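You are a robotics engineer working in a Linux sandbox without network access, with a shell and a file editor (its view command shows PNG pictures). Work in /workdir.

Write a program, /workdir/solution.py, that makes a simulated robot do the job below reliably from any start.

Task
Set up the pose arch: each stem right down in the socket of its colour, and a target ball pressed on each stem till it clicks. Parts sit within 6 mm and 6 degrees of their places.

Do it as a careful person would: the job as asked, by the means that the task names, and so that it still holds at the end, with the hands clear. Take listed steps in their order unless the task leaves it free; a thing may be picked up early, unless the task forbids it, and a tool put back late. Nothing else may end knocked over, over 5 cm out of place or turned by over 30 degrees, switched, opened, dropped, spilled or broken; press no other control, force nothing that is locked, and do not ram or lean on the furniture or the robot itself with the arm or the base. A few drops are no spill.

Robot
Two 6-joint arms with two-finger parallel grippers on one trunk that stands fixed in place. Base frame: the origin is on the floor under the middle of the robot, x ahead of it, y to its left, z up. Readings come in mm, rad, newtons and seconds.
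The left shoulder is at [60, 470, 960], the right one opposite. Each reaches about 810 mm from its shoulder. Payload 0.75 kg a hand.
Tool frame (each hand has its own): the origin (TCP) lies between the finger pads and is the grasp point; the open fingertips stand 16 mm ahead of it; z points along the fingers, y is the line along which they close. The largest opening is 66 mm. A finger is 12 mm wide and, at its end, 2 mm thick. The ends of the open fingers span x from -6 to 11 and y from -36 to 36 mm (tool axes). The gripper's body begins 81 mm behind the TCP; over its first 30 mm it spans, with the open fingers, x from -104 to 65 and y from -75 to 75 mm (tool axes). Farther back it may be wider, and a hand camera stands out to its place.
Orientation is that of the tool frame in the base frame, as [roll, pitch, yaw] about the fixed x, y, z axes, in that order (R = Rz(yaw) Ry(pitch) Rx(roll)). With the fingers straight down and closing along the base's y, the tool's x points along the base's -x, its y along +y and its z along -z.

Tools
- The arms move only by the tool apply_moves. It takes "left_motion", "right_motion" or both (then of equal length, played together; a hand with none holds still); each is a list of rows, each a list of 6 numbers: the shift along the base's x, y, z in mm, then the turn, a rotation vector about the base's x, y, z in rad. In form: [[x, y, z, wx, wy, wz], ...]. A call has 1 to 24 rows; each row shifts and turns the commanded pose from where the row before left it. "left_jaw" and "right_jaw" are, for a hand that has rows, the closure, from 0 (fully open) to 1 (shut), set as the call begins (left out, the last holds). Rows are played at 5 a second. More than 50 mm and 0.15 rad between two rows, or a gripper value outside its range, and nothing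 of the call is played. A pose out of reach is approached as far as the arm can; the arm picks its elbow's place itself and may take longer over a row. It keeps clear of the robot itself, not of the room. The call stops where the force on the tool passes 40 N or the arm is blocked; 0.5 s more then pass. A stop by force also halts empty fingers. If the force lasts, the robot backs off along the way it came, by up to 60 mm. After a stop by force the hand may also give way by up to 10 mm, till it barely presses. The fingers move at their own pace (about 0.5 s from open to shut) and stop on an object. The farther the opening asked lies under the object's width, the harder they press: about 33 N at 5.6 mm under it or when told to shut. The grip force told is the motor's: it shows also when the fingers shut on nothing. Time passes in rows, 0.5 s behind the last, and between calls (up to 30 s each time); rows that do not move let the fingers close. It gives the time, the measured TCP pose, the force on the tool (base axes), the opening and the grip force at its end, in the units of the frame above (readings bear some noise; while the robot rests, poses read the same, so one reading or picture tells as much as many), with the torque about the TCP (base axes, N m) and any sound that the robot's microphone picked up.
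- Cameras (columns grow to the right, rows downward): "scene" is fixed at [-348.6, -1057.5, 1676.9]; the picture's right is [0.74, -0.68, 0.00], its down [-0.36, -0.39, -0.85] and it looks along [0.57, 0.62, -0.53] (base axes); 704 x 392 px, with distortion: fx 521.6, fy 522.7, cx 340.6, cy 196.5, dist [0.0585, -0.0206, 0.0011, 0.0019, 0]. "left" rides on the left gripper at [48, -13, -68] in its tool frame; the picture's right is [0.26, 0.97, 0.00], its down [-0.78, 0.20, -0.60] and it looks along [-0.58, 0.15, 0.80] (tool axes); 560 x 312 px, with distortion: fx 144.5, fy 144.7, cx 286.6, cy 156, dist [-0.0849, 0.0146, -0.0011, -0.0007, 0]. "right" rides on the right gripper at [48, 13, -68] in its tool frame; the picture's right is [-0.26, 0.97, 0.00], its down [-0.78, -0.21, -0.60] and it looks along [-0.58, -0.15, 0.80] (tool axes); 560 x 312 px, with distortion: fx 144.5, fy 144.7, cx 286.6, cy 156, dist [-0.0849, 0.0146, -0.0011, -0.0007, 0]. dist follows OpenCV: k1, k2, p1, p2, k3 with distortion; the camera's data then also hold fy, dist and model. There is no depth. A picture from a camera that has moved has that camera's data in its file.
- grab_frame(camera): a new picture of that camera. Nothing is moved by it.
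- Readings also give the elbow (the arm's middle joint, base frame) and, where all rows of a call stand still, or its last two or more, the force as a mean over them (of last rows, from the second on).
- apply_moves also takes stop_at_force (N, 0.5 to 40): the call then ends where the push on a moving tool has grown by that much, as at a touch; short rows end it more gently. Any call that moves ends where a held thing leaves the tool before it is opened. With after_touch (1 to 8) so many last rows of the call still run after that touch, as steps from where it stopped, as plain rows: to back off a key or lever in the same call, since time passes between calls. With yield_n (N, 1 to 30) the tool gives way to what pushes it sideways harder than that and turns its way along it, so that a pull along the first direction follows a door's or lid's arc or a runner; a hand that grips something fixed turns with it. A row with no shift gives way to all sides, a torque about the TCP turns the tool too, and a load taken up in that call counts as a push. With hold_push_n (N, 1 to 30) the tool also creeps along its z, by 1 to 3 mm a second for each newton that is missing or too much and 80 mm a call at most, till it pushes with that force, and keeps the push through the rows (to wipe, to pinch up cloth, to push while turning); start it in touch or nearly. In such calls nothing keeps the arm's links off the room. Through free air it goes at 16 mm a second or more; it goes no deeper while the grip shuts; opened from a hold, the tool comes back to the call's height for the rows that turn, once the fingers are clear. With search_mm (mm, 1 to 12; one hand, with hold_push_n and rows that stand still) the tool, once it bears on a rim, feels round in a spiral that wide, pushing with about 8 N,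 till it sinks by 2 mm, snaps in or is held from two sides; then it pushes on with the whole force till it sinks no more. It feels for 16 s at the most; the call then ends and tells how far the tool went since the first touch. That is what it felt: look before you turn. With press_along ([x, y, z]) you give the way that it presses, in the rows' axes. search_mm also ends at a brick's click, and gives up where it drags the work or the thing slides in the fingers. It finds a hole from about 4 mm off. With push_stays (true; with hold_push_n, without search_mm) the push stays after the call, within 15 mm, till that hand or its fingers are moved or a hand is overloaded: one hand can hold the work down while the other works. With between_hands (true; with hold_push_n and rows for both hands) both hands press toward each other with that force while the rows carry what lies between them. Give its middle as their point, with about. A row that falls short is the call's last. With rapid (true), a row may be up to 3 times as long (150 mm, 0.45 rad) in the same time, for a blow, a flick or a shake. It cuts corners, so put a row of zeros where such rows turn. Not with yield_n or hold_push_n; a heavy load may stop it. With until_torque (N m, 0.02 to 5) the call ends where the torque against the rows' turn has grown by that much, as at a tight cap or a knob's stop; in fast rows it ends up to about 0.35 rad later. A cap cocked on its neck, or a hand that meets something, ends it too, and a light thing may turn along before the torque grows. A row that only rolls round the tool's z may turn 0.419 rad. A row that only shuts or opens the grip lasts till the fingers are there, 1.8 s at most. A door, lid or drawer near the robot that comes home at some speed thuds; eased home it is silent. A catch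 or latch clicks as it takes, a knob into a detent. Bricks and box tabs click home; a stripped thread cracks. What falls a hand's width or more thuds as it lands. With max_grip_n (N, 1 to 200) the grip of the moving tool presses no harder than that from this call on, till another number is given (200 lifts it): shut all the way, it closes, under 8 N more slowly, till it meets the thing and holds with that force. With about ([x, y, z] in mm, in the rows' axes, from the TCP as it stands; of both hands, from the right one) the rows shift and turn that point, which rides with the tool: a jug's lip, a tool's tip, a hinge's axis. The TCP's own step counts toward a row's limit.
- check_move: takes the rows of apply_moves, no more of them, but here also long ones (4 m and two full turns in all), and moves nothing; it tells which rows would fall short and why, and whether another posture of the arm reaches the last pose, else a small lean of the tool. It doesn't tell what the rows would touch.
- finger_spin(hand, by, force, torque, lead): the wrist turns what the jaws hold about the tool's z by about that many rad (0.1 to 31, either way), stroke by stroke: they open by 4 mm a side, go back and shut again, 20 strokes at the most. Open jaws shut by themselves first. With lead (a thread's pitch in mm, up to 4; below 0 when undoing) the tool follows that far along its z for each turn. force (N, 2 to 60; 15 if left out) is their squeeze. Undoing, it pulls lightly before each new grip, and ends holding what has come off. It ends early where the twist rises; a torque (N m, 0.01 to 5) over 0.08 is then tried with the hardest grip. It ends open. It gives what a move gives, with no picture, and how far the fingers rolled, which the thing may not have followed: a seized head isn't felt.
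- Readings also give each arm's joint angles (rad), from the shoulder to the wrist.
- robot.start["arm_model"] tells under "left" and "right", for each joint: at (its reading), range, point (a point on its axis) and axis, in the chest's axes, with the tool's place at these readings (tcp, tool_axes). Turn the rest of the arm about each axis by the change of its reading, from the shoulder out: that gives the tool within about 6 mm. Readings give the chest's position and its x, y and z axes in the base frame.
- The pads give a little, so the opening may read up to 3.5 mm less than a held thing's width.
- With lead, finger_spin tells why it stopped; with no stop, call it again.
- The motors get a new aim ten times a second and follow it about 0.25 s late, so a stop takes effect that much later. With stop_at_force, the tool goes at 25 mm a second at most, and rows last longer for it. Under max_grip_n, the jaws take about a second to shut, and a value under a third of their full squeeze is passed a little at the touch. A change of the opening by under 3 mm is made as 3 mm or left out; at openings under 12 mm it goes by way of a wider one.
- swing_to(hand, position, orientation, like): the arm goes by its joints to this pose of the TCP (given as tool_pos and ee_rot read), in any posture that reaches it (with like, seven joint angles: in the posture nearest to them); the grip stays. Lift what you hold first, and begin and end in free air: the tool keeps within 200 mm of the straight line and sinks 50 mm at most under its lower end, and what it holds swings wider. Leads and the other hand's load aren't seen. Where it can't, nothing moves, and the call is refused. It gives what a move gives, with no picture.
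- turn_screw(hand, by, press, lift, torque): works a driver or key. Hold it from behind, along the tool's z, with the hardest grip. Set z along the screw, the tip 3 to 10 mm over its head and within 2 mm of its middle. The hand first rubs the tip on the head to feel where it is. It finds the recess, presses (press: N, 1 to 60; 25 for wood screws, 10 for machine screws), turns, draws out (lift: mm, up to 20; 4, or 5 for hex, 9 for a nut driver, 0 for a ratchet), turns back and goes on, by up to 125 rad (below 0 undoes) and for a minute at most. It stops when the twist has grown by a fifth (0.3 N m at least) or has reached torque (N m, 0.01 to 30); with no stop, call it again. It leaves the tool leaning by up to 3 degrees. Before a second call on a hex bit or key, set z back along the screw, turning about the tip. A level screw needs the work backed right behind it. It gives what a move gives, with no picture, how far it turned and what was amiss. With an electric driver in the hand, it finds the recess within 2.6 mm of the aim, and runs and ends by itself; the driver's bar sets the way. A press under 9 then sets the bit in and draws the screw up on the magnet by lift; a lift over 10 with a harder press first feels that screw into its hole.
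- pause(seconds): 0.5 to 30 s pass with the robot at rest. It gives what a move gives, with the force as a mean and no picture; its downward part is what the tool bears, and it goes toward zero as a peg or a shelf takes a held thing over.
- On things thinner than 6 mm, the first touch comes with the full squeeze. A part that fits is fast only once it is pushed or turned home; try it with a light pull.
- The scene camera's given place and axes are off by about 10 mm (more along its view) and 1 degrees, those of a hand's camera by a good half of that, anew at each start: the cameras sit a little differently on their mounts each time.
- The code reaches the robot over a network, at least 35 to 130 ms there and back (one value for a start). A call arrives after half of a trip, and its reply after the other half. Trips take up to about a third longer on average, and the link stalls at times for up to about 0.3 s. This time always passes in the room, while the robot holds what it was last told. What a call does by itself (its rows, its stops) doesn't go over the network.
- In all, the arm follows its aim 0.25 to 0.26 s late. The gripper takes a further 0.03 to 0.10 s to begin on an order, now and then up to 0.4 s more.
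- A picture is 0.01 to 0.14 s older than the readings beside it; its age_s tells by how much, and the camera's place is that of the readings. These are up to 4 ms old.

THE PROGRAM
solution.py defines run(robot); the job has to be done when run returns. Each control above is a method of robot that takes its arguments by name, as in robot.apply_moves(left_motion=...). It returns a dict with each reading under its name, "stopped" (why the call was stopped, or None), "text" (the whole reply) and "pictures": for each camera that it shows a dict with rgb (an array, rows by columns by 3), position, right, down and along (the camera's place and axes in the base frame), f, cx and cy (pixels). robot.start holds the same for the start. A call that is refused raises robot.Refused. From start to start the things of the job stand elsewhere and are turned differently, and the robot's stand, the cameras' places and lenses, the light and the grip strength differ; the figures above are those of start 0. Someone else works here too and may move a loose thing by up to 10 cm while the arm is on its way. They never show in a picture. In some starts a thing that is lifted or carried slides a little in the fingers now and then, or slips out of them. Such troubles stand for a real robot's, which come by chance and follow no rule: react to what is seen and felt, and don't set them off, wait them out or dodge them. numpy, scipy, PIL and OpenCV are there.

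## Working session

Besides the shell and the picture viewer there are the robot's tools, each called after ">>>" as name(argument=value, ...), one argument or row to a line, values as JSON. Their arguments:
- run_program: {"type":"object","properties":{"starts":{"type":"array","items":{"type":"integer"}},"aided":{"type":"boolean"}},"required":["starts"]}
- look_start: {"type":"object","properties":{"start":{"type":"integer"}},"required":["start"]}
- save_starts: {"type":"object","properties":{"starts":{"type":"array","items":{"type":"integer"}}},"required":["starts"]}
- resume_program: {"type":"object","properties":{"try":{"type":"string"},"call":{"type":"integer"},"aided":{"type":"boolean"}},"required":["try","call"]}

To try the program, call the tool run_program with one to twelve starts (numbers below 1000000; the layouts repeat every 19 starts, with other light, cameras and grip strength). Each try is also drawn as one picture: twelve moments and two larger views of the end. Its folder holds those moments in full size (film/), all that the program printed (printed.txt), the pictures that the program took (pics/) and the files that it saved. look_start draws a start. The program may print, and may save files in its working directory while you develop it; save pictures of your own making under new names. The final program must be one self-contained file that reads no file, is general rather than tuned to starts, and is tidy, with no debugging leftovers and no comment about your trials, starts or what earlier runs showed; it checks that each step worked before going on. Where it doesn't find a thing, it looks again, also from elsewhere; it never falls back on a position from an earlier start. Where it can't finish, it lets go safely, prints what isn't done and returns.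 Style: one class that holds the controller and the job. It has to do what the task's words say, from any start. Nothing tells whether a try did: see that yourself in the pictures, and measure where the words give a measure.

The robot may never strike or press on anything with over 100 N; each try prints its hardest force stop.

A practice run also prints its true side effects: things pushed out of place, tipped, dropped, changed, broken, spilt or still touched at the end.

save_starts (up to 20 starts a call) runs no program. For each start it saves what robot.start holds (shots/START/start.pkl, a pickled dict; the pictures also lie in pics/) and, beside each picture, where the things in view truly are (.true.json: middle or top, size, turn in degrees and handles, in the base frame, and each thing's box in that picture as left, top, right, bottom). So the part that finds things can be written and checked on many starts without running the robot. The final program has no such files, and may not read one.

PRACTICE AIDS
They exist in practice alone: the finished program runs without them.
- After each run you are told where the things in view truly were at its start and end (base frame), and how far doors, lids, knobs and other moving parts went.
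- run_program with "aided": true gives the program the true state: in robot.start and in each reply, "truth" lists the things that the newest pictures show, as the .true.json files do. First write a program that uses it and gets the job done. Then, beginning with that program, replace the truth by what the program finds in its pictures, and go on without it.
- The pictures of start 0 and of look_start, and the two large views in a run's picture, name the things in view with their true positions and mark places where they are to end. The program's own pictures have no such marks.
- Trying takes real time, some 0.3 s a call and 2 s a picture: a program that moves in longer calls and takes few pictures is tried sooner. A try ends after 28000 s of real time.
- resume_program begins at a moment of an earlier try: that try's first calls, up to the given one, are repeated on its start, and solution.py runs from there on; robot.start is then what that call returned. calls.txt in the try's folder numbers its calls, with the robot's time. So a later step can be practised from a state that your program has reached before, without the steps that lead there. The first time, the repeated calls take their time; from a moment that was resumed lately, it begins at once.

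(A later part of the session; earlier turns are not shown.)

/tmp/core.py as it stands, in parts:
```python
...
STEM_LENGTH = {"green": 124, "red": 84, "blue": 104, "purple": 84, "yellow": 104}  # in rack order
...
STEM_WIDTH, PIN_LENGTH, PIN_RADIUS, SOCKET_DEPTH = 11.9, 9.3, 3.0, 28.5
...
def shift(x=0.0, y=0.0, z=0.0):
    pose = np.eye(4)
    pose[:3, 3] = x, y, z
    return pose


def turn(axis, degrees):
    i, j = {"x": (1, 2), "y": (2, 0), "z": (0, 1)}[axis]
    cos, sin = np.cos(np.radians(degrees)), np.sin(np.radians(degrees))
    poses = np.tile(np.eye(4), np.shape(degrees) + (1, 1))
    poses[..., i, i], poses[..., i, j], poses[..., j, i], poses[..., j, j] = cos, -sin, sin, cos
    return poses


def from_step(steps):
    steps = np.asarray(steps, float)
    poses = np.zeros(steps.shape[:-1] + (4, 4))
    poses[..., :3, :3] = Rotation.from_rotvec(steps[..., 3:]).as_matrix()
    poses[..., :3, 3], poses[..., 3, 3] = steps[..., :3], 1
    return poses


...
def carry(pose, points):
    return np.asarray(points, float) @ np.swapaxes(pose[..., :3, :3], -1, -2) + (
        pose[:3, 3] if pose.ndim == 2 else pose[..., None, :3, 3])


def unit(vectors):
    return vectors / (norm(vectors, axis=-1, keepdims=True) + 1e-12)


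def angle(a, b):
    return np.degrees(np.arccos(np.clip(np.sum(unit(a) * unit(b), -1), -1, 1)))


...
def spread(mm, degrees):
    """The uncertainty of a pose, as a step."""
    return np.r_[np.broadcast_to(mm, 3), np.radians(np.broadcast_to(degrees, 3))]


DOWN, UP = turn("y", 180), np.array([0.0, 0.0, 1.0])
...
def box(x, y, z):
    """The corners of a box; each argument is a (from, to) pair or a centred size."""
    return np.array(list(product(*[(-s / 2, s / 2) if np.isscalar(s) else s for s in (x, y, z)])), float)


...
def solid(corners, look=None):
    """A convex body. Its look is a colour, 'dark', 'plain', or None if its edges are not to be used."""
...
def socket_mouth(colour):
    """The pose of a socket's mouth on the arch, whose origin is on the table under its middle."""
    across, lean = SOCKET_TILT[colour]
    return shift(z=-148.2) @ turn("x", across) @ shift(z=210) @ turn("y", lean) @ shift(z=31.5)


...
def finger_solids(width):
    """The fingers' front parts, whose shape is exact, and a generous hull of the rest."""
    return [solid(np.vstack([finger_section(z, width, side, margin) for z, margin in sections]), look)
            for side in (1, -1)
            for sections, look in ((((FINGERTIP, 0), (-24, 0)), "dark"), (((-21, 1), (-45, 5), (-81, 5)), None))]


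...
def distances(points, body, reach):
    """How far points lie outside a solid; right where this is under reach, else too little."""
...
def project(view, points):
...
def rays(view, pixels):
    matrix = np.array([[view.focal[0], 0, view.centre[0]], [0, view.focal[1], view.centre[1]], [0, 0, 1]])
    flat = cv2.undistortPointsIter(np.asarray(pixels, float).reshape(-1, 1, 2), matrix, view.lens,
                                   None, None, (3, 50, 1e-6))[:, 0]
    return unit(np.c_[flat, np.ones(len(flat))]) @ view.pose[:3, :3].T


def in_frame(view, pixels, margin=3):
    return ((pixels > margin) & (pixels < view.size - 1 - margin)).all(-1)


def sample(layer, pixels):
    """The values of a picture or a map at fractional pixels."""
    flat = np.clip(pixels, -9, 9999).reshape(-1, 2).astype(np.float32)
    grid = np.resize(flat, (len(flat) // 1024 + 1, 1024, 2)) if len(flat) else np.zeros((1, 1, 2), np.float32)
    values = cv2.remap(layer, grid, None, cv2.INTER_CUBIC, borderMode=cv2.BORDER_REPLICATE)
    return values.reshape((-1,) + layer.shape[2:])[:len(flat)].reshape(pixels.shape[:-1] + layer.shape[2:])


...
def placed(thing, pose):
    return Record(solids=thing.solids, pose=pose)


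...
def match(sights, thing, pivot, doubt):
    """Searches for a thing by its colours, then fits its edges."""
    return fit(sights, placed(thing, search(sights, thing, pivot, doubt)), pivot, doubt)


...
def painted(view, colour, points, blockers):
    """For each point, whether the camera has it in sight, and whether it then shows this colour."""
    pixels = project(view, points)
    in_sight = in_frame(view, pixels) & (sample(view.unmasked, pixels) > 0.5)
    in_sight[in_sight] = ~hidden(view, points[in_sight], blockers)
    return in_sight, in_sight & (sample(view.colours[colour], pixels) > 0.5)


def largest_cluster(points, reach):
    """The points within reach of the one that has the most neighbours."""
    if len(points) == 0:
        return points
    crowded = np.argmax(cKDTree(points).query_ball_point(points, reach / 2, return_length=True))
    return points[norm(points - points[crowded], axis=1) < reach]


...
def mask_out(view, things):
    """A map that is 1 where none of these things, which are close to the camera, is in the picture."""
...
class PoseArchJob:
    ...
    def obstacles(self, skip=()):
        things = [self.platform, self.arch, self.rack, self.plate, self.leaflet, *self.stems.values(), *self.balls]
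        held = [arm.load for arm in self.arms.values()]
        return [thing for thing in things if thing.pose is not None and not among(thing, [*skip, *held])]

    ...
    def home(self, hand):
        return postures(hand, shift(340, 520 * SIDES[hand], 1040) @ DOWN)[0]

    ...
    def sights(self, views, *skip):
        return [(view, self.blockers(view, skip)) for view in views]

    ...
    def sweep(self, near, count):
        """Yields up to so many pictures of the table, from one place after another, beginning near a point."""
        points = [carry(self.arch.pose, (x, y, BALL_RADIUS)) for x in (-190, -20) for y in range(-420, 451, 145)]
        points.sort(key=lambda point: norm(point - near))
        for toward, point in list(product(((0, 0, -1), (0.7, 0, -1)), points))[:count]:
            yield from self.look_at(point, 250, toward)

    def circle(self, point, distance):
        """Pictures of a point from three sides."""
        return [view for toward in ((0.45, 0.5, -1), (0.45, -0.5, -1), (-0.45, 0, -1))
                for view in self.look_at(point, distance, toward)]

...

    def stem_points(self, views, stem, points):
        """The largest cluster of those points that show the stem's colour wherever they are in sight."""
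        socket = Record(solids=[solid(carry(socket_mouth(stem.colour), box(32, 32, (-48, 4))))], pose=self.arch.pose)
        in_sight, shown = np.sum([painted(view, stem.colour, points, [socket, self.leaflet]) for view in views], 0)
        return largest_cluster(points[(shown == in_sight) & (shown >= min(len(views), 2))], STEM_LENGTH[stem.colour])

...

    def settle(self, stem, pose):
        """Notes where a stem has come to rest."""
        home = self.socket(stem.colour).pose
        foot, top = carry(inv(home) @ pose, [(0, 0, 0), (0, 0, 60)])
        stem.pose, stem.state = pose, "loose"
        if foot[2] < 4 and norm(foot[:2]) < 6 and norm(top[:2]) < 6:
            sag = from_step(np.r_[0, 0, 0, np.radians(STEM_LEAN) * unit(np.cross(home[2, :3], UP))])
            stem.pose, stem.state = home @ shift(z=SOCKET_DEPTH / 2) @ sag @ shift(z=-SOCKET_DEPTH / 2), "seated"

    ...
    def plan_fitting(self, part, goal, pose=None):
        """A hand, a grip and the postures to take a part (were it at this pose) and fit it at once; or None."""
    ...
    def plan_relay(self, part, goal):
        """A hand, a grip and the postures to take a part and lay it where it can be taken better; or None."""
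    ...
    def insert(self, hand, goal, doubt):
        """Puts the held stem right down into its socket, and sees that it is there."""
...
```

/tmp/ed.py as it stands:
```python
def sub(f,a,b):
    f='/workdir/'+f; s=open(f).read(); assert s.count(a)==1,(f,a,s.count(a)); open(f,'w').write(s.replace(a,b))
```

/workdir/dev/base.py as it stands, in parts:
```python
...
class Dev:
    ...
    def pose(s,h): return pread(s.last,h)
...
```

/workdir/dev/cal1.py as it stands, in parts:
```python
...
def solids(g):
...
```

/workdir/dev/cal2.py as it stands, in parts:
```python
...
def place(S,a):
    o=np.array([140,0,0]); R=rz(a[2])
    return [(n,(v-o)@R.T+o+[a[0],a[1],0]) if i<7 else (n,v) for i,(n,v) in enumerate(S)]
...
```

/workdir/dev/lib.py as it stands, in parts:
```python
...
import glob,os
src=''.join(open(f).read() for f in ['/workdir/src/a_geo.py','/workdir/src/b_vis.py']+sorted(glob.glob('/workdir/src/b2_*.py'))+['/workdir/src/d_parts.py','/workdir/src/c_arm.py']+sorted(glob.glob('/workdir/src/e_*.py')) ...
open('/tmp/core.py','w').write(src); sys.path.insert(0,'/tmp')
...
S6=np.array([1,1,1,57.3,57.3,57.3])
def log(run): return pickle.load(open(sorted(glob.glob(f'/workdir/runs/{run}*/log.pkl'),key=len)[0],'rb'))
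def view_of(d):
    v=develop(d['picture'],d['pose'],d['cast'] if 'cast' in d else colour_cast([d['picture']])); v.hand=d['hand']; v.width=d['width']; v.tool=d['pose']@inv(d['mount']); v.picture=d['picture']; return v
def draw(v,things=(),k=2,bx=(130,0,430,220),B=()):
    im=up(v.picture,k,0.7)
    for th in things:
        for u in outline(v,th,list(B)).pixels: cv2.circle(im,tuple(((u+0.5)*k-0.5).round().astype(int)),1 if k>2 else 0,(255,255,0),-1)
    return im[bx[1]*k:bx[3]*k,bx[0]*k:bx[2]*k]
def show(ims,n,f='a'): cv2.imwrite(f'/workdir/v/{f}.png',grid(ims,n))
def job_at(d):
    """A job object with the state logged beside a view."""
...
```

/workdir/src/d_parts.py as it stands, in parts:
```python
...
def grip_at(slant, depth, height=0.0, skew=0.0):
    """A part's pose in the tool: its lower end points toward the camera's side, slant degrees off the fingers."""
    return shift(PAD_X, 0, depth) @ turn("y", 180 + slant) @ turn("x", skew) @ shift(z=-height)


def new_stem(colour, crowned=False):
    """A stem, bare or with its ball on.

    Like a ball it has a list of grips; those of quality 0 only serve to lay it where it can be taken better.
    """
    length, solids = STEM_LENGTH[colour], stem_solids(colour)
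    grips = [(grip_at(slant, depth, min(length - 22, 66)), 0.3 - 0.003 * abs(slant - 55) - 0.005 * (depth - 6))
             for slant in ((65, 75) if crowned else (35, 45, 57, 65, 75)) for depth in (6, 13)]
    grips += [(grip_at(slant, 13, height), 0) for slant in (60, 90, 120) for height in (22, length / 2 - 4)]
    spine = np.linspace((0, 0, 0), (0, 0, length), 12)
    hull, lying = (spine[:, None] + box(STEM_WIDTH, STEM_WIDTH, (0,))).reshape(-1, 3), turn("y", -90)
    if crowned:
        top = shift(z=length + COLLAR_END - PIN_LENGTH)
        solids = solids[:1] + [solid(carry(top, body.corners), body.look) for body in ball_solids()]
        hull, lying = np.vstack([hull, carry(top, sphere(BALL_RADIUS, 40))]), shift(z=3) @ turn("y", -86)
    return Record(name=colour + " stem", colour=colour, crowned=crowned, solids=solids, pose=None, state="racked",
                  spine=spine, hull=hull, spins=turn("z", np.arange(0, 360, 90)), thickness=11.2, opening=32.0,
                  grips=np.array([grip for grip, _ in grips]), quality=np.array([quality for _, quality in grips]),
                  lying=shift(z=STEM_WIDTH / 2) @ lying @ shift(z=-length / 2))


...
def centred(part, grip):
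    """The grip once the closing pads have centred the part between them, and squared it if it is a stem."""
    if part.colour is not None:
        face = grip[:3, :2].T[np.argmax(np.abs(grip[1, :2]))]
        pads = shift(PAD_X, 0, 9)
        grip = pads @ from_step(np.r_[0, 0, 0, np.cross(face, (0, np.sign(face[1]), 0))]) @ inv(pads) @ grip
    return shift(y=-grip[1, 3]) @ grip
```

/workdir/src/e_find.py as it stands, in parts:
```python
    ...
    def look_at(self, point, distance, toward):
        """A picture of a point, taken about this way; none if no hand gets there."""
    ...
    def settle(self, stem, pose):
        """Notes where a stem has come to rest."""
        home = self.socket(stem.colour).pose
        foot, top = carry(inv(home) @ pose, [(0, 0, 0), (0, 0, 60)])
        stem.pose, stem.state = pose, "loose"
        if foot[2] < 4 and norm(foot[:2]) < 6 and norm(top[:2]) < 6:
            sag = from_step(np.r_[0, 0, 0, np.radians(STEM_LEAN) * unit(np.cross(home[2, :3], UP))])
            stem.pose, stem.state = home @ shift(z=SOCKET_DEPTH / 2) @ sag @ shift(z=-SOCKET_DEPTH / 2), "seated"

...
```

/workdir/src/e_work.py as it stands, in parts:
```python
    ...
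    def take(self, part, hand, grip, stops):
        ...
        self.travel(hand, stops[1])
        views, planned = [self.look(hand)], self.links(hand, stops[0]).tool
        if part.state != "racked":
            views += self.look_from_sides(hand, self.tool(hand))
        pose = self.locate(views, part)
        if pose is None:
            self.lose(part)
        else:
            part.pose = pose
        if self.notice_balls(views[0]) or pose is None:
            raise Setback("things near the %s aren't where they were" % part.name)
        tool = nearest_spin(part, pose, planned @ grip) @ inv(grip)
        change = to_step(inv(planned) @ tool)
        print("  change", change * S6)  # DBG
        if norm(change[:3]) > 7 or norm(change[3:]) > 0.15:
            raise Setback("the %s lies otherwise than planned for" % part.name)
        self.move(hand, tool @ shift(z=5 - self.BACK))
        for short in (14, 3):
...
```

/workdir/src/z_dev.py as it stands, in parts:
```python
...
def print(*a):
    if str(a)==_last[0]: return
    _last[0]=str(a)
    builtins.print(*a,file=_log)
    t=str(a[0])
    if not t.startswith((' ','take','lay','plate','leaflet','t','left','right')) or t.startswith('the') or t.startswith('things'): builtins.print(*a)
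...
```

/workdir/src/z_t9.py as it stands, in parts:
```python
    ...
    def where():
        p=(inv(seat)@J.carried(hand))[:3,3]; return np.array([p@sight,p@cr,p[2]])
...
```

```bash
cd /workdir && cat > /tmp/e1.py <<'E'
import sys,re; sys.path.insert(0,'/tmp')
from ed import sub
s=open('/workdir/src/b_vis.py').read()
i=s.index('def largest_cluster')
s=s[:i]+'''def resting_poses(view, pixels, length, table, count=6000):
    """Random poses of a stem that lies, stands or leans, each across one of these pixels."""
    random = np.random.default_rng(0)
    kind, along = random.integers(4, size=count), random.uniform(0, length, count)
    tilt = np.choose(kind, [90, 0, random.uniform(70, 90, count), random.uniform(0, 90, count)])
    foot = np.choose(kind, [STEM_WIDTH / 2, *random.uniform((0, 6, 0), (10, 16, 70), (count, 3)).T])
    poses = turn("z", random.uniform(0, 360, count)) @ turn("y", tilt)
    eye, sight = view.pose[:3, 3], rays(view, random.choice(pixels, count))
    reach = (table + foot + along * poses[:, 2, 2] - eye[2]) / sight[:, 2]
    poses[:, :3, 3] = eye + reach[:, None] * sight - along[:, None] * poses[:, :3, 2]
    return poses[(reach > 0) & (reach < 500)]
'''
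open('/workdir/src/b_vis.py','w').write(s)
s=open('/workdir/src/e_find.py').read()
i=s.index('    def stem_points'); j=s.index('    def settle')
s=s[:i]+'''    def spot_stem(self, views, stem):
        """The resting pose that best lays a stem on its colour in these pictures; None if they don't show it."""
        socket = Record(solids=[solid(carry(socket_mouth(stem.colour), box(28, 28, (-46, 2))))], pose=self.arch.pose)
        length, layers, poses = STEM_LENGTH[stem.colour] - PIN_LENGTH, [], np.zeros((0, 4, 4))
        for view in views:
            # The colour says little in front of things that have it too, and its lack little where things may hide it.
            says, denies = (0.2 + 0.8 * mask_out(view, things) for things in (
                [socket, self.leaflet], self.obstacles([self.platform, self.leaflet, stem])))
            layers.append(view.unmasked * np.where(view.colours[stem.colour] > 0.5, says, -denies))
            pixels = np.argwhere(layers[-1] > 0.5)[:, ::-1]
            if len(pixels) > 20:
                poses = np.vstack([poses, resting_poses(view, pixels, length, self.table)])
        if len(poses) == 0:
            return None
        points, merit, most = carry(poses, box(7, 7, np.linspace(2, length - 2, 9))), 0, 0
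        for view, layer in zip(views, layers):
            pixels = project(view, points)
            says = sample(layer, pixels) * in_frame(view, pixels)
            size = np.minimum(norm(np.ptp(pixels, axis=1), axis=1), 150)
            merit, most = merit + size * says.mean(1), most + size * np.maximum(np.abs(says).mean(1), 0.5)
        best = np.argmax(merit * (1 + 0.1 * (np.abs(poses[:, 2, 2]) < 0.001)))
        print("  spot", stem.name, len(views), (merit[best] / most[best]).round(2), merit[best].round(), carry(inv(self.arch.pose) @ poses[best], [(0, 0, 0), (0, 0, length)]).ravel())  # DBG
        return poses[best] if merit[best] > max(0.5 * most[best], 12) else None

    def fit_stem(self, views, stem, spotted):
        """Fits a spotted stem to the pictures, with its pin at either end."""
        middle = spotted @ shift(z=(STEM_LENGTH[stem.colour] - PIN_LENGTH) / 2)
        flat = abs(spotted[2, 2]) < 0.001
        doubt = spread((1, 3, 5), (4, 1, 1)) if flat else spread((3, 3, 5), (5, 5, 15))
        fits = [match(self.sights(views, stem), placed(stem, middle @ turn("x", way) @ turn("z", roll) @ inv(middle) @ spotted),
                      middle, doubt) for way, roll in product((0, 180), (0,) if flat else (0, 45))]
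        print("  fits", [(f.met, f.seen) for f in fits])  # DBG
        return max(fits, key=lambda found: found.share + 0.02 * found.met[1])

    def find_stem(self, stem):
        """Looks all over the table for a stem that has gone from its place."""
        for view in self.sweep(self.last_seen, 28):
            spotted = self.spot_stem([view], stem)
            if spotted is not None:
                views = [view] + self.circle(carry(spotted, stem.spine[5]), 190)
                spotted = self.spot_stem(views, stem)
                if spotted is not None and (found := self.fit_stem(views, stem, spotted)).share > 0.5:
                    return self.settle(stem, found.pose)

'''+s[j:]
open('/workdir/src/e_find.py','w').write(s)
E
python3 /tmp/e1.py
cat > /tmp/r5.py <<'E'
import sys; sys.path.insert(0,'/workdir/dev')
from lib import *
import core; core.S6=S6
def V_(J,d):
    v=view_of(d); v.unmasked=mask_out(v,[Record(solids=finger_solids(v.width),pose=v.tool)]); return v
def job(d,V):
    J=job_at(d)
    for h,a in J.arms.items(): vars(a).update(d['arms'][h])
    J.plate.pose=d['plate'] if d['plate'] is not None else J.plate.pose; J.leaflet.pose=d['leaflet']; return J
ims=[]
for run in sys.argv[1:]:
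    V,M=log(run); n=0
    for i,d in enumerate(V):
        if d['by'][1:]==['sweep','find_stem'] and i+3<len(V) and V[i+3]['by'][1]=='circle' and V[i+1]['by'][1]=='circle':
            n+=1
            if n>5 and '383' in run: break
            J=job(d,V); lost=[s for s in J.stems.values() if s.state=='lost'][-1]
            T=[t for e in V[i:i+4] for t in e['truth'] if t['name']==lost.name]
            if T and T[0]['centre'][2]>860: continue
            vs=[V_(J,e) for e in V[i:i+4]]
            t0=time.time(); print(run,i,'truth',T and (carry(inv(J.arch.pose),T[0]['centre']),T[0]['yaw'],T[0]['tilt']))
            p1=J.spot_stem(vs[:1],lost); p=J.spot_stem(vs,lost)
            if p is not None:
                f=J.fit_stem(vs,lost,p); L=STEM_LENGTH[lost.colour]
                print('   ->',f.share.round(2),carry(inv(J.arch.pose)@f.pose,[(0,0,0),(0,0,L/2),(0,0,L)]).ravel(),'%.1fs'%(time.time()-t0))
                ims.append(draw(vs[2],[placed(lost,f.pose)],2,(140,0,420,170)))
show(ims,4)
E
python3 /tmp/r5.py 032_start381 032_start383 032_start389 032_start392 032_start380 032_start385 2>&1 | cut -c1-200
```

```text
032_start381 46 truth (array([-215.46,   -0.22,    4.79]), -136.0, 90)
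  spot purple stem 1 1.0 55.0 [-214.1   -40.04    5.95 -215.22   34.65    5.95]
  spot purple stem 4 1.0 270.0 [-213.7   -43.12    5.95 -216.48   31.52    5.95]
  fits [(array([105.,  15.]), array([128.,  20.])), (array([103.,   3.]), array([129.,  23.]))]
   -> 0.81 [-214.93  -41.27    2.33 -215.08    0.73    1.76 -215.23   42.72    1.2 ] 0.6s
032_start383 23 truth (array([29.07, -2.42, 71.95]), 1.0, 0)
  spot green stem 1 0.9 23.0 [122.2   66.52   5.95  22.31  10.15   5.95]
  spot green stem 4 0.82 251.0 [ 32.18   3.96   9.22  32.18   3.96 123.92]
  fits [(array([143.,  24.]), array([173.,  34.])), (array([146.,  30.]), array([174.,  37.])), (array([78.,  0.]), array([104.,   0.])), (array([149.,   0.]), array([179.,   0.]))]
   -> 0.83 [ 31.88   2.33   8.84  31.6    3.42  70.83  31.32   4.52 132.82] 0.7s
032_start383 30 truth (array([29.07, -2.42, 71.95]), 1.0, 0)
  spot green stem 1 0.88 37.0 [ 45.88  45.38  49.13  17.15 -29.67 130.97]
  spot green stem 4 0.42 98.0 [ 33.27  10.3   52.15  23.07 -15.32 163.49]
032_start383 34 truth (array([29.07, -2.42, 71.95]), 1.0, 0)
  spot green stem 1 0.97 23.0 [ 90.14 122.78   5.95  39.57  19.82   5.95]
  spot green stem 4 0.69 183.0 [ 33.56   3.41   6.84  33.56   3.41 121.54]
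  fits [(array([80.,  9.]), array([94., 15.])), (array([72.,  9.]), array([90., 10.])), (array([80.,  0.]), array([99.,  0.])), (array([75.,  0.]), array([97.,  0.]))]
   -> 0.82 [ 32.23   2.     8.39  31.93   3.15  70.38  31.63   4.29 132.36] 0.7s
032_start383 44 truth (array([29.07, -2.42, 71.95]), 1.0, 0)
  spot green stem 1 0.79 22.0 [111.13  58.55   5.95   7.75   8.85   5.95]
  spot green stem 4 0.27 66.0 [ 31.93   5.34   3.    31.93   5.34 117.7 ]
032_start383 51 truth (array([29.07, -2.42, 71.95]), 1.0, 0)
  spot green stem 1 0.82 25.0 [ -6.73  12.37   5.95 107.64   3.67   5.95]
  spot green stem 4 0.7 213.0 [ 67.4    2.16  40.03  -7.98   5.76 126.4 ]
  fits [(array([17.,  8.]), array([144.,  10.])), (array([21., 10.]), array([178.,  80.])), (array([20.,  0.]), array([145.,   0.])), (array([12.,  0.]), array([167.,   0.]))]
   -> 0.16 [ 69.34   6.8   30.25  29.13   4.72  77.39 -11.09   2.64 124.53] 0.7s
032_start389 34 truth (array([-148.13,  245.94,   49.98]), -90.0, 0)
  spot red stem 1 0.98 28.0 [-138.59  247.97    8.71 -138.59  247.97   83.41]
  spot red stem 4 0.87 150.0 [-141.28  245.22    8.54 -141.28  245.22   83.24]
  fits [(array([71., 31.]), array([77., 46.])), (array([67., 36.]), array([75., 46.])), (array([80.,  0.]), array([96.,  0.])), (array([72.,  0.]), array([88.,  0.]))]
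   -> 0.85 [-139.52  246.62    6.18 -139.63  246.13   48.18 -139.74  245.63   90.17] 0.6s
032_start389 45 truth (array([-15.34, 209.19,   7.98]), -95.0, 90)
  spot red stem 1 1.0 53.0 [-47.09 214.34   5.95  27.34 207.91   5.95]
  spot red stem 4 1.0 257.0 [-47.09 214.34   5.95  27.34 207.91   5.95]
  fits [(array([122.,   7.]), array([134.,  13.])), (array([120.,   7.]), array([131.,  26.]))]
   -> 0.88 [-48.09 213.3    5.58  -6.24 209.7    5.38  35.6  206.1    5.17] 0.5s
032_start389 50 truth (array([-15.34, 209.19,   7.98]), -95.0, 90)
  spot red stem 1 1.0 53.0 [-47.13 214.15   5.95  27.19 206.65   5.95]
  spot red stem 4 1.0 255.0 [-47.13 214.15   5.95  27.19 206.65   5.95]
  fits [(array([150.,   9.]), array([157.,  21.])), (array([143.,  14.]), array([150.,  36.]))]
   -> 0.84 [ 26.33 207.03   5.27 -15.51 210.67   5.57 -57.35 214.32   5.87] 0.5s
032_start389 54 truth (array([-15.34, 209.19,   7.98]), -95.0, 90)
  spot red stem 1 0.95 34.0 [ 26.54 209.73   5.95 -48.12 212.19   5.95]
  spot red stem 4 1.0 239.0 [-49.25 212.53   5.95  25.07 205.03   5.95]
  fits [(array([100.,  11.]), array([113.,  11.])), (array([100.,   8.]), array([112.,  30.]))]
   -> 0.9 [-48.11 213.26   5.06  -6.27 209.63   4.82  35.57 206.01   4.57] 0.5s
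032_start389 61 truth (array([-15.34, 209.19,   7.98]), -95.0, 90)
  spot red stem 1 1.0 68.0 [-46.89 209.17   5.95  27.81 209.73   5.95]
  spot red stem 4 1.0 275.0 [-49.36 215.36   5.95  24.96 207.86   5.95]
  fits [(array([155.,  11.]), array([158.,  21.])), (array([150.,   6.]), array([151.,  29.]))]
   -> 0.93 [-47.89 213.04   4.57  -6.03 209.62   4.86  35.83 206.2    5.14] 0.5s
032_start389 66 truth (array([-15.34, 209.19,   7.98]), -95.0, 90)
  spot red stem 1 1.0 33.0 [ 28.86 206.31   5.95 -45.74 210.26   5.95]
  spot red stem 4 1.0 230.0 [-46.83 213.55   5.95  27.37 204.89   5.95]
  fits [(array([135.,   9.]), array([138.,   9.])), (array([131.,   9.]), array([132.,  29.]))]
   -> 0.98 [-48.29 213.42   5.94  -6.45 209.74   5.56  35.39 206.06   5.18] 0.5s
032_start389 74 truth (array([-15.34, 209.19,   7.98]), -95.0, 90)
  spot red stem 1 1.0 49.0 [ 28.91 207.72   5.95 -45.61 212.86   5.95]
  spot red stem 4 1.0 254.0 [ 26.76 205.85   5.95 -47.77 210.99   5.95]
  fits [(array([103.,   7.]), array([117.,  32.])), (array([109.,  13.]), array([123.,  16.]))]
   -> 0.88 [-48.11 213.13   5.08  -6.26 209.6    4.88  35.59 206.08   4.69] 0.5s
032_start389 78 truth (array([-15.34, 209.19,   7.98]), -95.0, 90)
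  spot red stem 1 0.99 24.0 [-44.11 216.61   5.95  28.41 198.7    5.95]
  spot red stem 4 1.0 224.0 [ 25.97 207.38   5.95 -48.63 211.33   5.95]
  fits [(array([107.,   4.]), array([118.,  29.])), (array([111.,   6.]), array([123.,  11.]))]
   -> 0.87 [-47.85 213.21   5.    -6.01 209.53   4.68  35.83 205.85   4.37] 0.5s
032_start392 126 truth (array([-77.34, 132.79,  10.77]), 0.0, 85)
  spot blue stem 1 1.0 62.0 [-103.14  176.92    5.95  -56.56   94.47    5.95]
  spot blue stem 4 0.96 290.0 [ -59.67  100.31    5.95 -109.05  181.11    5.95]
  fits [(array([170.,  11.]), array([212.,  28.])), (array([178.,  19.]), array([214.,  22.]))]
   -> 0.83 [-108.61  179.89    5.62  -82.86  134.98   10.58  -57.12   90.07   15.53] 0.6s
032_start392 145 truth (array([-178.1 , -434.72,    4.77]), -122.0, 90)
  spot green stem 1 0.95 71.0 [-244.01 -389.84    5.95 -146.86 -450.82    5.95]
  spot green stem 4 0.99 385.0 [-136.56 -459.53    5.95 -233.69 -398.52    5.95]
  fits [(array([191.,   0.]), array([205.,   3.])), (array([188.,  11.]), array([200.,  13.]))]
   -> 0.93 [-231.81 -399.38    5.05 -179.28 -432.3     4.17 -126.74 -465.21    3.28] 0.5s
032_start380 43 truth (array([-210.07,  -66.07,    5.43]), -90.0, 90)
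  spot purple stem 1 1.0 57.0 [-214.37 -111.89    1.46 -214.52  -38.45   15.16]
  spot purple stem 4 0.97 251.0 [-215.74  -35.61    5.95 -218.76 -110.25    5.95]
  fits [(array([123.,   3.]), array([162.,  24.])), (array([119.,  16.]), array([159.,  25.]))]
   -> 0.73 [-216.73 -110.34    3.61 -216.49  -68.35    3.28 -216.26  -26.35    2.95] 0.5s
032_start385 44 truth (array([-214.8 ,  105.06,    2.24]), -123.0, 90)
  spot purple stem 1 1.0 50.0 [-217.93   71.71    5.95 -219.23  146.4     5.95]
  spot purple stem 4 0.95 236.0 [-217.93   71.71    5.95 -219.23  146.4     5.95]
  fits [(array([127.,  11.]), array([182.,  30.])), (array([99., 10.]), array([163.,  18.]))]
   -> 0.65 [-219.93   69.65    3.5  -220.29  111.65    3.52 -220.65  153.65    3.54] 0.5s
```

```bash
cd /workdir && cat > /tmp/r6.py <<'E'
exec(open('/tmp/r5.py').read().split('ims=[]')[0])
ims=[]
for run,i in (('032_start389',45),('032_start389',50),('032_start385',44),('032_start381',46)):
    V,M=log(run); d=V[i]; J=job(d,V); lost=[s for s in J.stems.values() if s.state=='lost'][-1]
    vs=[V_(J,e) for e in V[i:i+4]]; p=J.spot_stem(vs,lost)
    for v in vs:
        c=project(v,carry(p,[0,0,37])).round().astype(int)
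        im=up(v.picture,4,0.7); im=cv2.copyMakeBorder(im,200,200,200,200,0)
        ims.append(im[c[1]*4+200-180:c[1]*4+200+180,c[0]*4+200-180:c[0]*4+200+180])
show(ims,4)
E
python3 /tmp/r6.py >/dev/null
```

```text
(no output)
```

View /workdir/v/a.png

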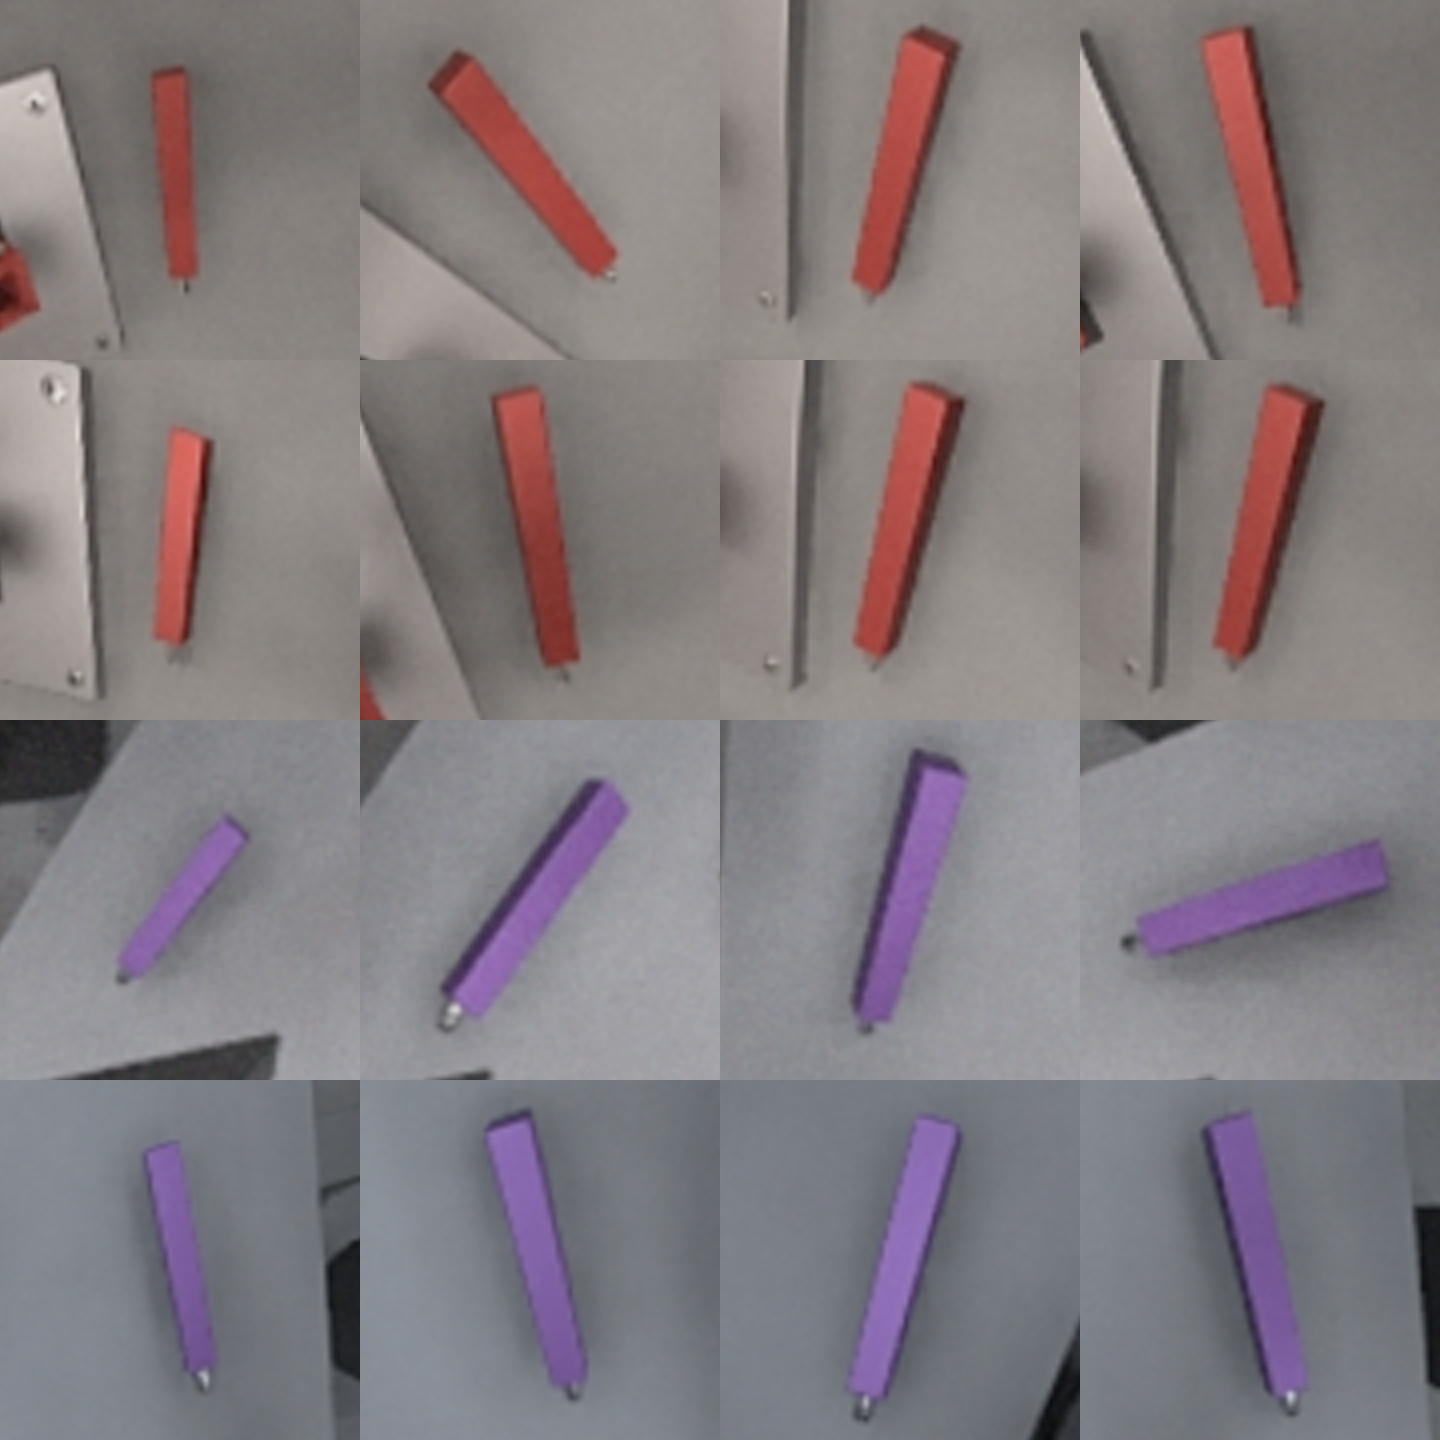

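```bash
cd /workdir && cat > /tmp/e2.py <<'E'
import sys,re; sys.path.insert(0,'/tmp')
from ed import sub
s=open('/workdir/src/e_find.py').read()
i=s.index('    def fit_stem'); j=s.index('    def settle')
s=s[:i]+'''    def fit_stem(self, views, stem, spotted):
        """Fits a spotted stem to the pictures, with its pin at the end whose middle shows no colour."""
        shoulder, flat = STEM_LENGTH[stem.colour] - PIN_LENGTH, abs(spotted[2, 2]) < 0.001
        middle, fits = spotted @ shift(z=shoulder / 2), []
        for way, roll in product((0, 180), (0,) if flat else (0, 45)):
            found = match(self.sights(views, stem), placed(stem, middle @ turn("x", way) @ turn("z", roll) @ shift(z=-shoulder / 2)),
                          middle, spread((1, 3, 5), (4, 1, 1)) if flat else spread((3, 3, 5), (5, 5, 15)))
            pin, body = carry(found.pose, np.outer(shoulder + np.arange(1, 4), UP)), Record(solids=stem.solids[:1], pose=found.pose)
            coloured = sum(painted(view, stem.colour, pin, [body])[1].sum() for view in views)
            fits.append((found.share + 0.3 * found.met[1] / (found.seen[1] + 5) - 0.03 * coloured, found))
            print("  fit", way, roll, found.met, found.seen, coloured, round(fits[-1][0], 2))  # DBG
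        return max(fits, key=lambda pair: pair[0])[1]

    def find_stem(self, stem):
        """Looks all over the table for a stem that has gone from its place."""
        for view in self.sweep(self.last_seen, 28):
            views, spotted = [view], self.spot_stem([view], stem)
            if spotted is not None:
                views += self.circle(carry(spotted, stem.spine[5]), 190)
                spotted = self.spot_stem(views, stem)
            if spotted is not None:
                for end, inward in ((0, 1), (10, -1)):
                    views += self.look_at(carry(spotted, stem.spine[end]), 140, inward * spotted[:3, 2] - 1.01 * UP)
                found = self.fit_stem(views, stem, spotted)
                if found.share > 0.5:
                    return self.settle(stem, found.pose)

    def rested(self, part, pose):
        """The same pose, raised if the part would reach into the table."""
        return shift(z=max(0, self.table - carry(pose, part.hull)[:, 2].min())) @ pose

'''+s[j:]
open('/workdir/src/e_find.py','w').write(s)
sub('src/e_find.py','stem.pose, stem.state = pose, "loose"','stem.pose, stem.state = self.rested(stem, pose), "loose"')
sub('src/e_work.py','            part.pose = pose\n','            part.pose = self.rested(part, pose)\n')
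E
python3 /tmp/e2.py; python3 /tmp/r5.py 032_start381 032_start383 032_start389 032_start392 032_start380 032_start385 2>&1 | grep -v spot | cut -c1-110
```

```text
032_start381 46 truth (array([-215.46,   -0.22,    4.79]), -136.0, 90)
  fit 0 0 [105.  15.] [128.  20.] 1 0.96
  fit 180 0 [103.   3.] [129.  23.] 4 0.61
   -> 0.81 [-214.93  -41.27    2.33 -215.08    0.73    1.76 -215.23   42.72    1.2 ] 0.6s
032_start383 23 truth (array([29.07, -2.42, 71.95]), 1.0, 0)
  fit 0 0 [143.  24.] [173.  34.] 2 0.93
  fit 0 45 [146.  30.] [174.  37.] 2 0.99
  fit 180 0 [78.  0.] [104.   0.] 0 0.75
  fit 180 45 [149.   0.] [179.   0.] 0 0.83
   -> 0.83 [ 31.88   2.33   8.84  31.6    3.42  70.83  31.32   4.52 132.82] 0.8s
032_start383 30 truth (array([29.07, -2.42, 71.95]), 1.0, 0)
032_start383 34 truth (array([29.07, -2.42, 71.95]), 1.0, 0)
  fit 0 0 [80.  9.] [94. 15.] 0 0.95
  fit 0 45 [72.  9.] [90. 10.] 0 0.99
  fit 180 0 [80.  0.] [99.  0.] 0 0.81
  fit 180 45 [75.  0.] [97.  0.] 0 0.77
   -> 0.81 [ 29.73   6.06   9.03  29.87   5.83  71.02  30.     5.6  133.02] 0.7s
032_start383 44 truth (array([29.07, -2.42, 71.95]), 1.0, 0)
032_start383 51 truth (array([29.07, -2.42, 71.95]), 1.0, 0)
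  fit 0 0 [17.  8.] [144.  10.] 3 0.23
  fit 0 45 [21. 10.] [178.  80.] 9 -0.11
  fit 180 0 [20.  0.] [145.   0.] 0 0.14
  fit 180 45 [12.  0.] [167.   0.] 0 0.07
   -> 0.16 [ 69.34   6.8   30.25  29.13   4.72  77.39 -11.09   2.64 124.53] 0.8s
032_start389 34 truth (array([-148.13,  245.94,   49.98]), -90.0, 0)
  fit 0 0 [71. 31.] [77. 46.] 5 0.86
  fit 0 45 [67. 36.] [75. 46.] 5 0.91
  fit 180 0 [80.  0.] [96.  0.] 0 0.83
  fit 180 45 [72.  0.] [88.  0.] 0 0.82
   -> 0.85 [-139.52  246.62    6.18 -139.63  246.13   48.18 -139.74  245.63   90.17] 0.7s
032_start389 45 truth (array([-15.34, 209.19,   7.98]), -95.0, 90)
  fit 0 0 [122.   7.] [134.  13.] 2 0.93
  fit 180 0 [120.   7.] [131.  26.] 2 0.82
   -> 0.88 [-48.09 213.3    5.58  -6.24 209.7    5.38  35.6  206.1    5.17] 0.6s
032_start389 50 truth (array([-15.34, 209.19,   7.98]), -95.0, 90)
  fit 0 0 [150.   9.] [157.  21.] 3 0.91
  fit 180 0 [143.  14.] [150.  36.] 1 0.92
   -> 0.84 [ 26.33 207.03   5.27 -15.51 210.67   5.57 -57.35 214.32   5.87] 0.6s
032_start389 54 truth (array([-15.34, 209.19,   7.98]), -95.0, 90)
  fit 0 0 [100.  11.] [113.  11.] 1 1.07
  fit 180 0 [100.   8.] [112.  30.] 4 0.71
   -> 0.9 [-48.11 213.26   5.06  -6.27 209.63   4.82  35.57 206.01   4.57] 0.6s
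032_start389 61 truth (array([-15.34, 209.19,   7.98]), -95.0, 90)
  fit 0 0 [155.  11.] [158.  21.] 2 0.99
  fit 180 0 [150.   6.] [151.  29.] 2 0.86
   -> 0.93 [-47.89 213.04   4.57  -6.03 209.62   4.86  35.83 206.2    5.14] 0.6s
032_start389 66 truth (array([-15.34, 209.19,   7.98]), -95.0, 90)
  fit 0 0 [135.   9.] [138.   9.] 0 1.17
  fit 180 0 [131.   9.] [132.  29.] 4 0.83
   -> 0.98 [-48.29 213.42   5.94  -6.45 209.74   5.56  35.39 206.06   5.18] 0.6s
032_start389 74 truth (array([-15.34, 209.19,   7.98]), -95.0, 90)
  fit 0 0 [103.   7.] [117.  32.] 4 0.68
  fit 180 0 [109.  13.] [123.  16.] 1 1.03
   -> 0.88 [-48.11 213.13   5.08  -6.26 209.6    4.88  35.59 206.08   4.69] 0.6s
032_start389 78 truth (array([-15.34, 209.19,   7.98]), -95.0, 90)
  fit 0 0 [107.   4.] [118.  29.] 3 0.7
  fit 180 0 [111.   6.] [123.  11.] 1 0.96
   -> 0.87 [-47.85 213.21   5.    -6.01 209.53   4.68  35.83 205.85   4.37] 0.6s
032_start392 126 truth (array([-77.34, 132.79,  10.77]), 0.0, 85)
  fit 0 0 [170.  11.] [212.  28.] 3 0.76
  fit 180 0 [178.  19.] [214.  22.] 3 0.96
   -> 0.83 [-108.61  179.89    5.62  -82.86  134.98   10.58  -57.12   90.07   15.53] 0.6s
032_start392 145 truth (array([-178.1 , -434.72,    4.77]), -122.0, 90)
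  fit 0 0 [191.   0.] [205.   3.] 3 0.83
  fit 180 0 [188.  11.] [200.  13.] 4 1.0
   -> 0.93 [-231.81 -399.38    5.05 -179.28 -432.3     4.17 -126.74 -465.21    3.28] 0.6s
032_start380 43 truth (array([-210.07,  -66.07,    5.43]), -90.0, 90)
  fit 0 0 [123.   3.] [162.  24.] 1 0.68
  fit 180 0 [119.  16.] [159.  25.] 1 0.86
   -> 0.73 [-216.73 -110.34    3.61 -216.49  -68.35    3.28 -216.26  -26.35    2.95] 0.6s
032_start385 44 truth (array([-214.8 ,  105.06,    2.24]), -123.0, 90)
  fit 0 0 [127.  11.] [182.  30.] 1 0.72
  fit 180 0 [99. 10.] [163.  18.] 2 0.67
   -> 0.65 [-219.93   69.65    3.5  -220.29  111.65    3.52 -220.65  153.65    3.54] 0.6s
```

```bash
cd /workdir && cat > /tmp/r7.py <<'E'
exec(open('/tmp/r5.py').read().split('ims=[]')[0])
import builtins
core.print=lambda *a:None
run=sys.argv[1]; V,M=log(run); d=[v for v in V if v['by'][1]=='take'][0]
J=job(d,V); J.joints=lambda h:J.home(h); J.width=lambda h:66
for a in J.arms.values(): a.load=None
rng=np.random.default_rng(1)
for c in ('green','yellow'): J.settle(J.stems[c],J.socket(c).pose)
stem=J.stems['red']; goal=J.socket('red'); L=84
dense=np.array([(x,y,z) for x in (-5.9,5.9) for y in (-5.9,5.9) for z in np.linspace(0,L-9,20)])
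def gap(pose):
    p=carry(pose,dense); g=(p[:,2]-J.table).min()
    for th in J.obstacles([stem]):
        for b in th.solids: g=min(g,distances(carry(inv(th.pose),p),b,80).min())
    return g
res=[]
for n in range(int(sys.argv[2])):
    while True:
        x,y=rng.uniform(-200,50),rng.uniform(-230,330); yaw=rng.uniform(0,360)
        best=None
        for tilt in (0,4,-4,7,-7,12,-12):
            for z in np.arange(0,22,1.0):
                pose=J.arch.pose@shift(x,y,z)@turn('z',yaw)@turn('y',tilt)@stem.lying
                if gap(pose)>-0.3:
                    if best is None or z<best[0]: best=(z,tilt,pose)
                    break
            if best and best[0]==0: break
        if best: break
    stem.pose,stem.state=best[2],'loose'; out=[]
    for op in (32,22):
        stem.opening=op; t0=time.time()
        r='fit' if J.plan_fitting(stem,goal) else 'relay' if J.plan_relay(stem,goal) else 'NONE'
        out.append(r)
        if r!='NONE': break
    res.append(out[-1]+str(len(out)))
    if len(out)>1: print(round(x),round(y),round(yaw),best[:2],out,'%.1f'%(time.time()-t0))
import collections; print(run,J.arch.pose[:2,3].round(),collections.Counter(res))
E
(python3 /tmp/r7.py 032_start389 50 > /tmp/o1.txt 2>&1 &  python3 /tmp/r7.py 032_start383 50 > /tmp/o2.txt 2>&1; wait); cat /tmp/o1.txt /tmp/o2.txt | cut -c1-120
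```

```text
-87 -155 145 (np.float64(0.0), 0) ['NONE', 'NONE'] 0.2
40 176 195 (np.float64(0.0), 0) ['NONE', 'NONE'] 0.2
-131 -140 349 (np.float64(0.0), 0) ['NONE', 'NONE'] 0.2
-73 56 271 (np.float64(0.0), 0) ['NONE', 'NONE'] 0.2
-152 -184 308 (np.float64(0.0), 0) ['NONE', 'NONE'] 0.2
-131 -226 232 (np.float64(0.0), 0) ['NONE', 'NONE'] 0.1
41 -146 174 (np.float64(0.0), 0) ['NONE', 'NONE'] 0.1
8 -195 297 (np.float64(0.0), 0) ['NONE', 'NONE'] 0.1
49 -94 92 (np.float64(0.0), 0) ['NONE', 'NONE'] 0.1
-26 -158 135 (np.float64(0.0), 0) ['NONE', 'NONE'] 0.1
-44 158 188 (np.float64(0.0), 0) ['NONE', 'NONE'] 0.1
26 -221 109 (np.float64(0.0), 0) ['NONE', 'NONE'] 0.1
50 -83 306 (np.float64(0.0), 0) ['NONE', 'NONE'] 0.1
15 180 217 (np.float64(0.0), 0) ['NONE', 'NONE'] 0.1
032_start389 [620.  81.] Counter({'relay1': 22, 'NONE2': 14, 'fit1': 14})
-193 192 194 (np.float64(0.0), 0) ['NONE', 'NONE'] 0.2
40 176 195 (np.float64(0.0), 0) ['NONE', 'NONE'] 0.2
-131 -140 349 (np.float64(0.0), 0) ['NONE', 'NONE'] 0.2
-73 56 271 (np.float64(0.0), 0) ['NONE', 'NONE'] 0.3
-152 -184 308 (np.float64(0.0), 0) ['NONE', 'NONE'] 0.2
41 -146 174 (np.float64(0.0), 0) ['NONE', 'NONE'] 0.2
-194 147 331 (np.float64(0.0), 0) ['NONE', 'NONE'] 0.3
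-199 -83 152 (np.float64(0.0), 0) ['NONE', 'NONE'] 0.2
49 -94 92 (np.float64(0.0), 0) ['NONE', 'NONE'] 0.2
-26 -158 135 (np.float64(0.0), 0) ['NONE', 'NONE'] 0.2
-78 -111 48 (np.float64(0.0), 0) ['NONE', 'NONE'] 0.1
-44 158 188 (np.float64(0.0), 0) ['NONE', 'NONE'] 0.1
-123 -8 339 (np.float64(0.0), 0) ['NONE', 'NONE'] 0.2
-110 129 137 (np.float64(0.0), 0) ['NONE', 'NONE'] 0.1
50 -83 306 (np.float64(0.0), 0) ['NONE', 'NONE'] 0.1
-181 309 194 (np.float64(0.0), 0) ['NONE', 'NONE'] 0.2
032_start383 [463. -14.] Counter({'relay1': 34, 'NONE2': 16})
```

```bash
cd /workdir && cat > /tmp/e3.py <<'E'
import sys,re; sys.path.insert(0,'/tmp')
from ed import sub
sub('src/d_parts.py','''    grips += [(grip_at(slant, 13, height), 0) for slant in (60, 90, 120) for height in (22, length / 2 - 4)]
''','''    grips += [(grip_at(slant, 13, height), 0) for slant in (60, 90, 120) for height in (22, length / 2 - 4)]
    grips += [(grip_at(slant, 13, height, skew), -3 - 0.01 * abs(skew)) for slant in (40, 60, 90, 120, 140)
              for height in (12, length / 2 - 4, length - 22) for skew in (0, -25, 25, -45, 45)]
''')
sub('src/d_parts.py','''    Like a ball it has a list of grips; those of quality 0 only serve to lay it where it can be taken better.
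''','''    Like a ball it has a list of grips. Those of quality 0 only serve to lay it where it can be taken better;
    those below 0 are for a stem that has fallen awkwardly.
''')
sub('src/d_parts.py','''        grip = pads @ from_step(np.r_[0, 0, 0, np.cross(face, (0, np.sign(face[1]), 0))]) @ inv(pads) @ grip
''','''        across = np.array([0, np.sign(face[1]), 0])
        grip = pads @ from_step(np.r_[0, 0, 0, unit(np.cross(face, across)) * np.radians(angle(face, across))]) @ inv(pads) @ grip
''')
E
python3 /tmp/e3.py; sed -i 's/for x in (-5.9,5.9) for y in (-5.9,5.9)/for x in (-5.9,0,5.9) for y in (-5.9,5.9)/' /tmp/r7.py
(python3 /tmp/r7.py 032_start389 70 > /tmp/o1.txt 2>&1 &  python3 /tmp/r7.py 032_start383 70 > /tmp/o2.txt 2>&1; wait); cat /tmp/o1.txt /tmp/o2.txt | cut -c1-120
```

```text
-73 56 271 (np.float64(0.0), 0) ['NONE', 'relay'] 0.3
-131 -226 232 (np.float64(0.0), 0) ['NONE', 'NONE'] 0.2
8 -195 297 (np.float64(7.0), 7) ['NONE', 'NONE'] 0.2
49 -94 92 (np.float64(10.0), 0) ['NONE', 'NONE'] 0.1
50 -83 306 (np.float64(10.0), 0) ['NONE', 'NONE'] 0.1
-128 -175 267 (np.float64(0.0), 0) ['NONE', 'NONE'] 0.3
032_start389 [620.  81.] Counter({'relay1': 47, 'fit1': 17, 'NONE2': 5, 'relay2': 1})
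-73 56 271 (np.float64(0.0), 0) ['NONE', 'relay'] 0.4
-152 -184 308 (np.float64(0.0), 0) ['NONE', 'NONE'] 0.5
-181 309 194 (np.float64(0.0), 0) ['NONE', 'NONE'] 0.4
-128 -175 267 (np.float64(0.0), 0) ['NONE', 'NONE'] 0.3
032_start383 [463. -14.] Counter({'relay1': 66, 'NONE2': 3, 'relay2': 1})
```

```bash
cd /workdir && grep -c "was blocked" runs/03[01]*/log.txt runs/029*/log.txt runs/032*/log.txt | grep -v ":0"; sed -n 240,262p runs/032_start381/log.txt | grep -v "stops so" | cut -c1-170; echo; sed -n 307,330p runs/032_start389/log.txt | grep -v "stops so" | cut -c1-170
```

```text
runs/032_start381/log.txt:4
runs/032_start389/log.txt:2
   push 2.5 0 [0.28 1.46 3.95] 3.5
   push 3.9492343888360892 0 [0.47 1.59 2.67] 3.4
   push 3.0 0 [0.46 1.62 2.58] 3.6
   push 3.0 4 [ 1.53 -0.8   1.84] 8.4
   push 3.0 8 [ 1.9  -2.53  0.85] 11.1
   push 3.0 8 [ 1.86 -2.75  0.75] 12.2
   push 3.0 12 [ 2.12 -2.86  0.33] 14.8
   push 3.0 16 [ 2.34 -2.95 -0.19] 20.5
   push 3.0 20 [ 2.82 -3.71 -0.39] 25.0
the right arm stopped in row 3 (right hand): the arm was blocked; the commanded pose is now the measured one
  PECK yellow right ball 3 miss spot -2.05 -0.26 at -1.97 -0.09 z 0.13 slope 0.34 460

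   push 2.5 0 [-0.16  0.16  6.95] 3.0
   push 2.5 0 [1.71 2.71 6.36] 6.6
   push 4.5 0 [1.78 1.11 3.74] 1.8
   push 3.73588715780852 0 [ 1.59 -0.23  2.35] 3.5
   push 3.0 0 [ 2.08 -0.08  2.22] 9.1
   push 3.0 4 [0.49 0.84 1.53] 5.5
   push 3.0 8 [0.36 1.53 1.43] 17.2
   push 3.0 12 [-0.06  0.74  1.06] 14.7
   push 3.0 16 [-0.52  0.53  0.55] 22.9
the right arm stopped in row 3 (right hand): the arm was blocked; the commanded pose is now the measured one
  PECK purple right ball 5 miss spot 1.03 0.05 at 1.93 -1.37 z 1.83 slope 0.39 718
```

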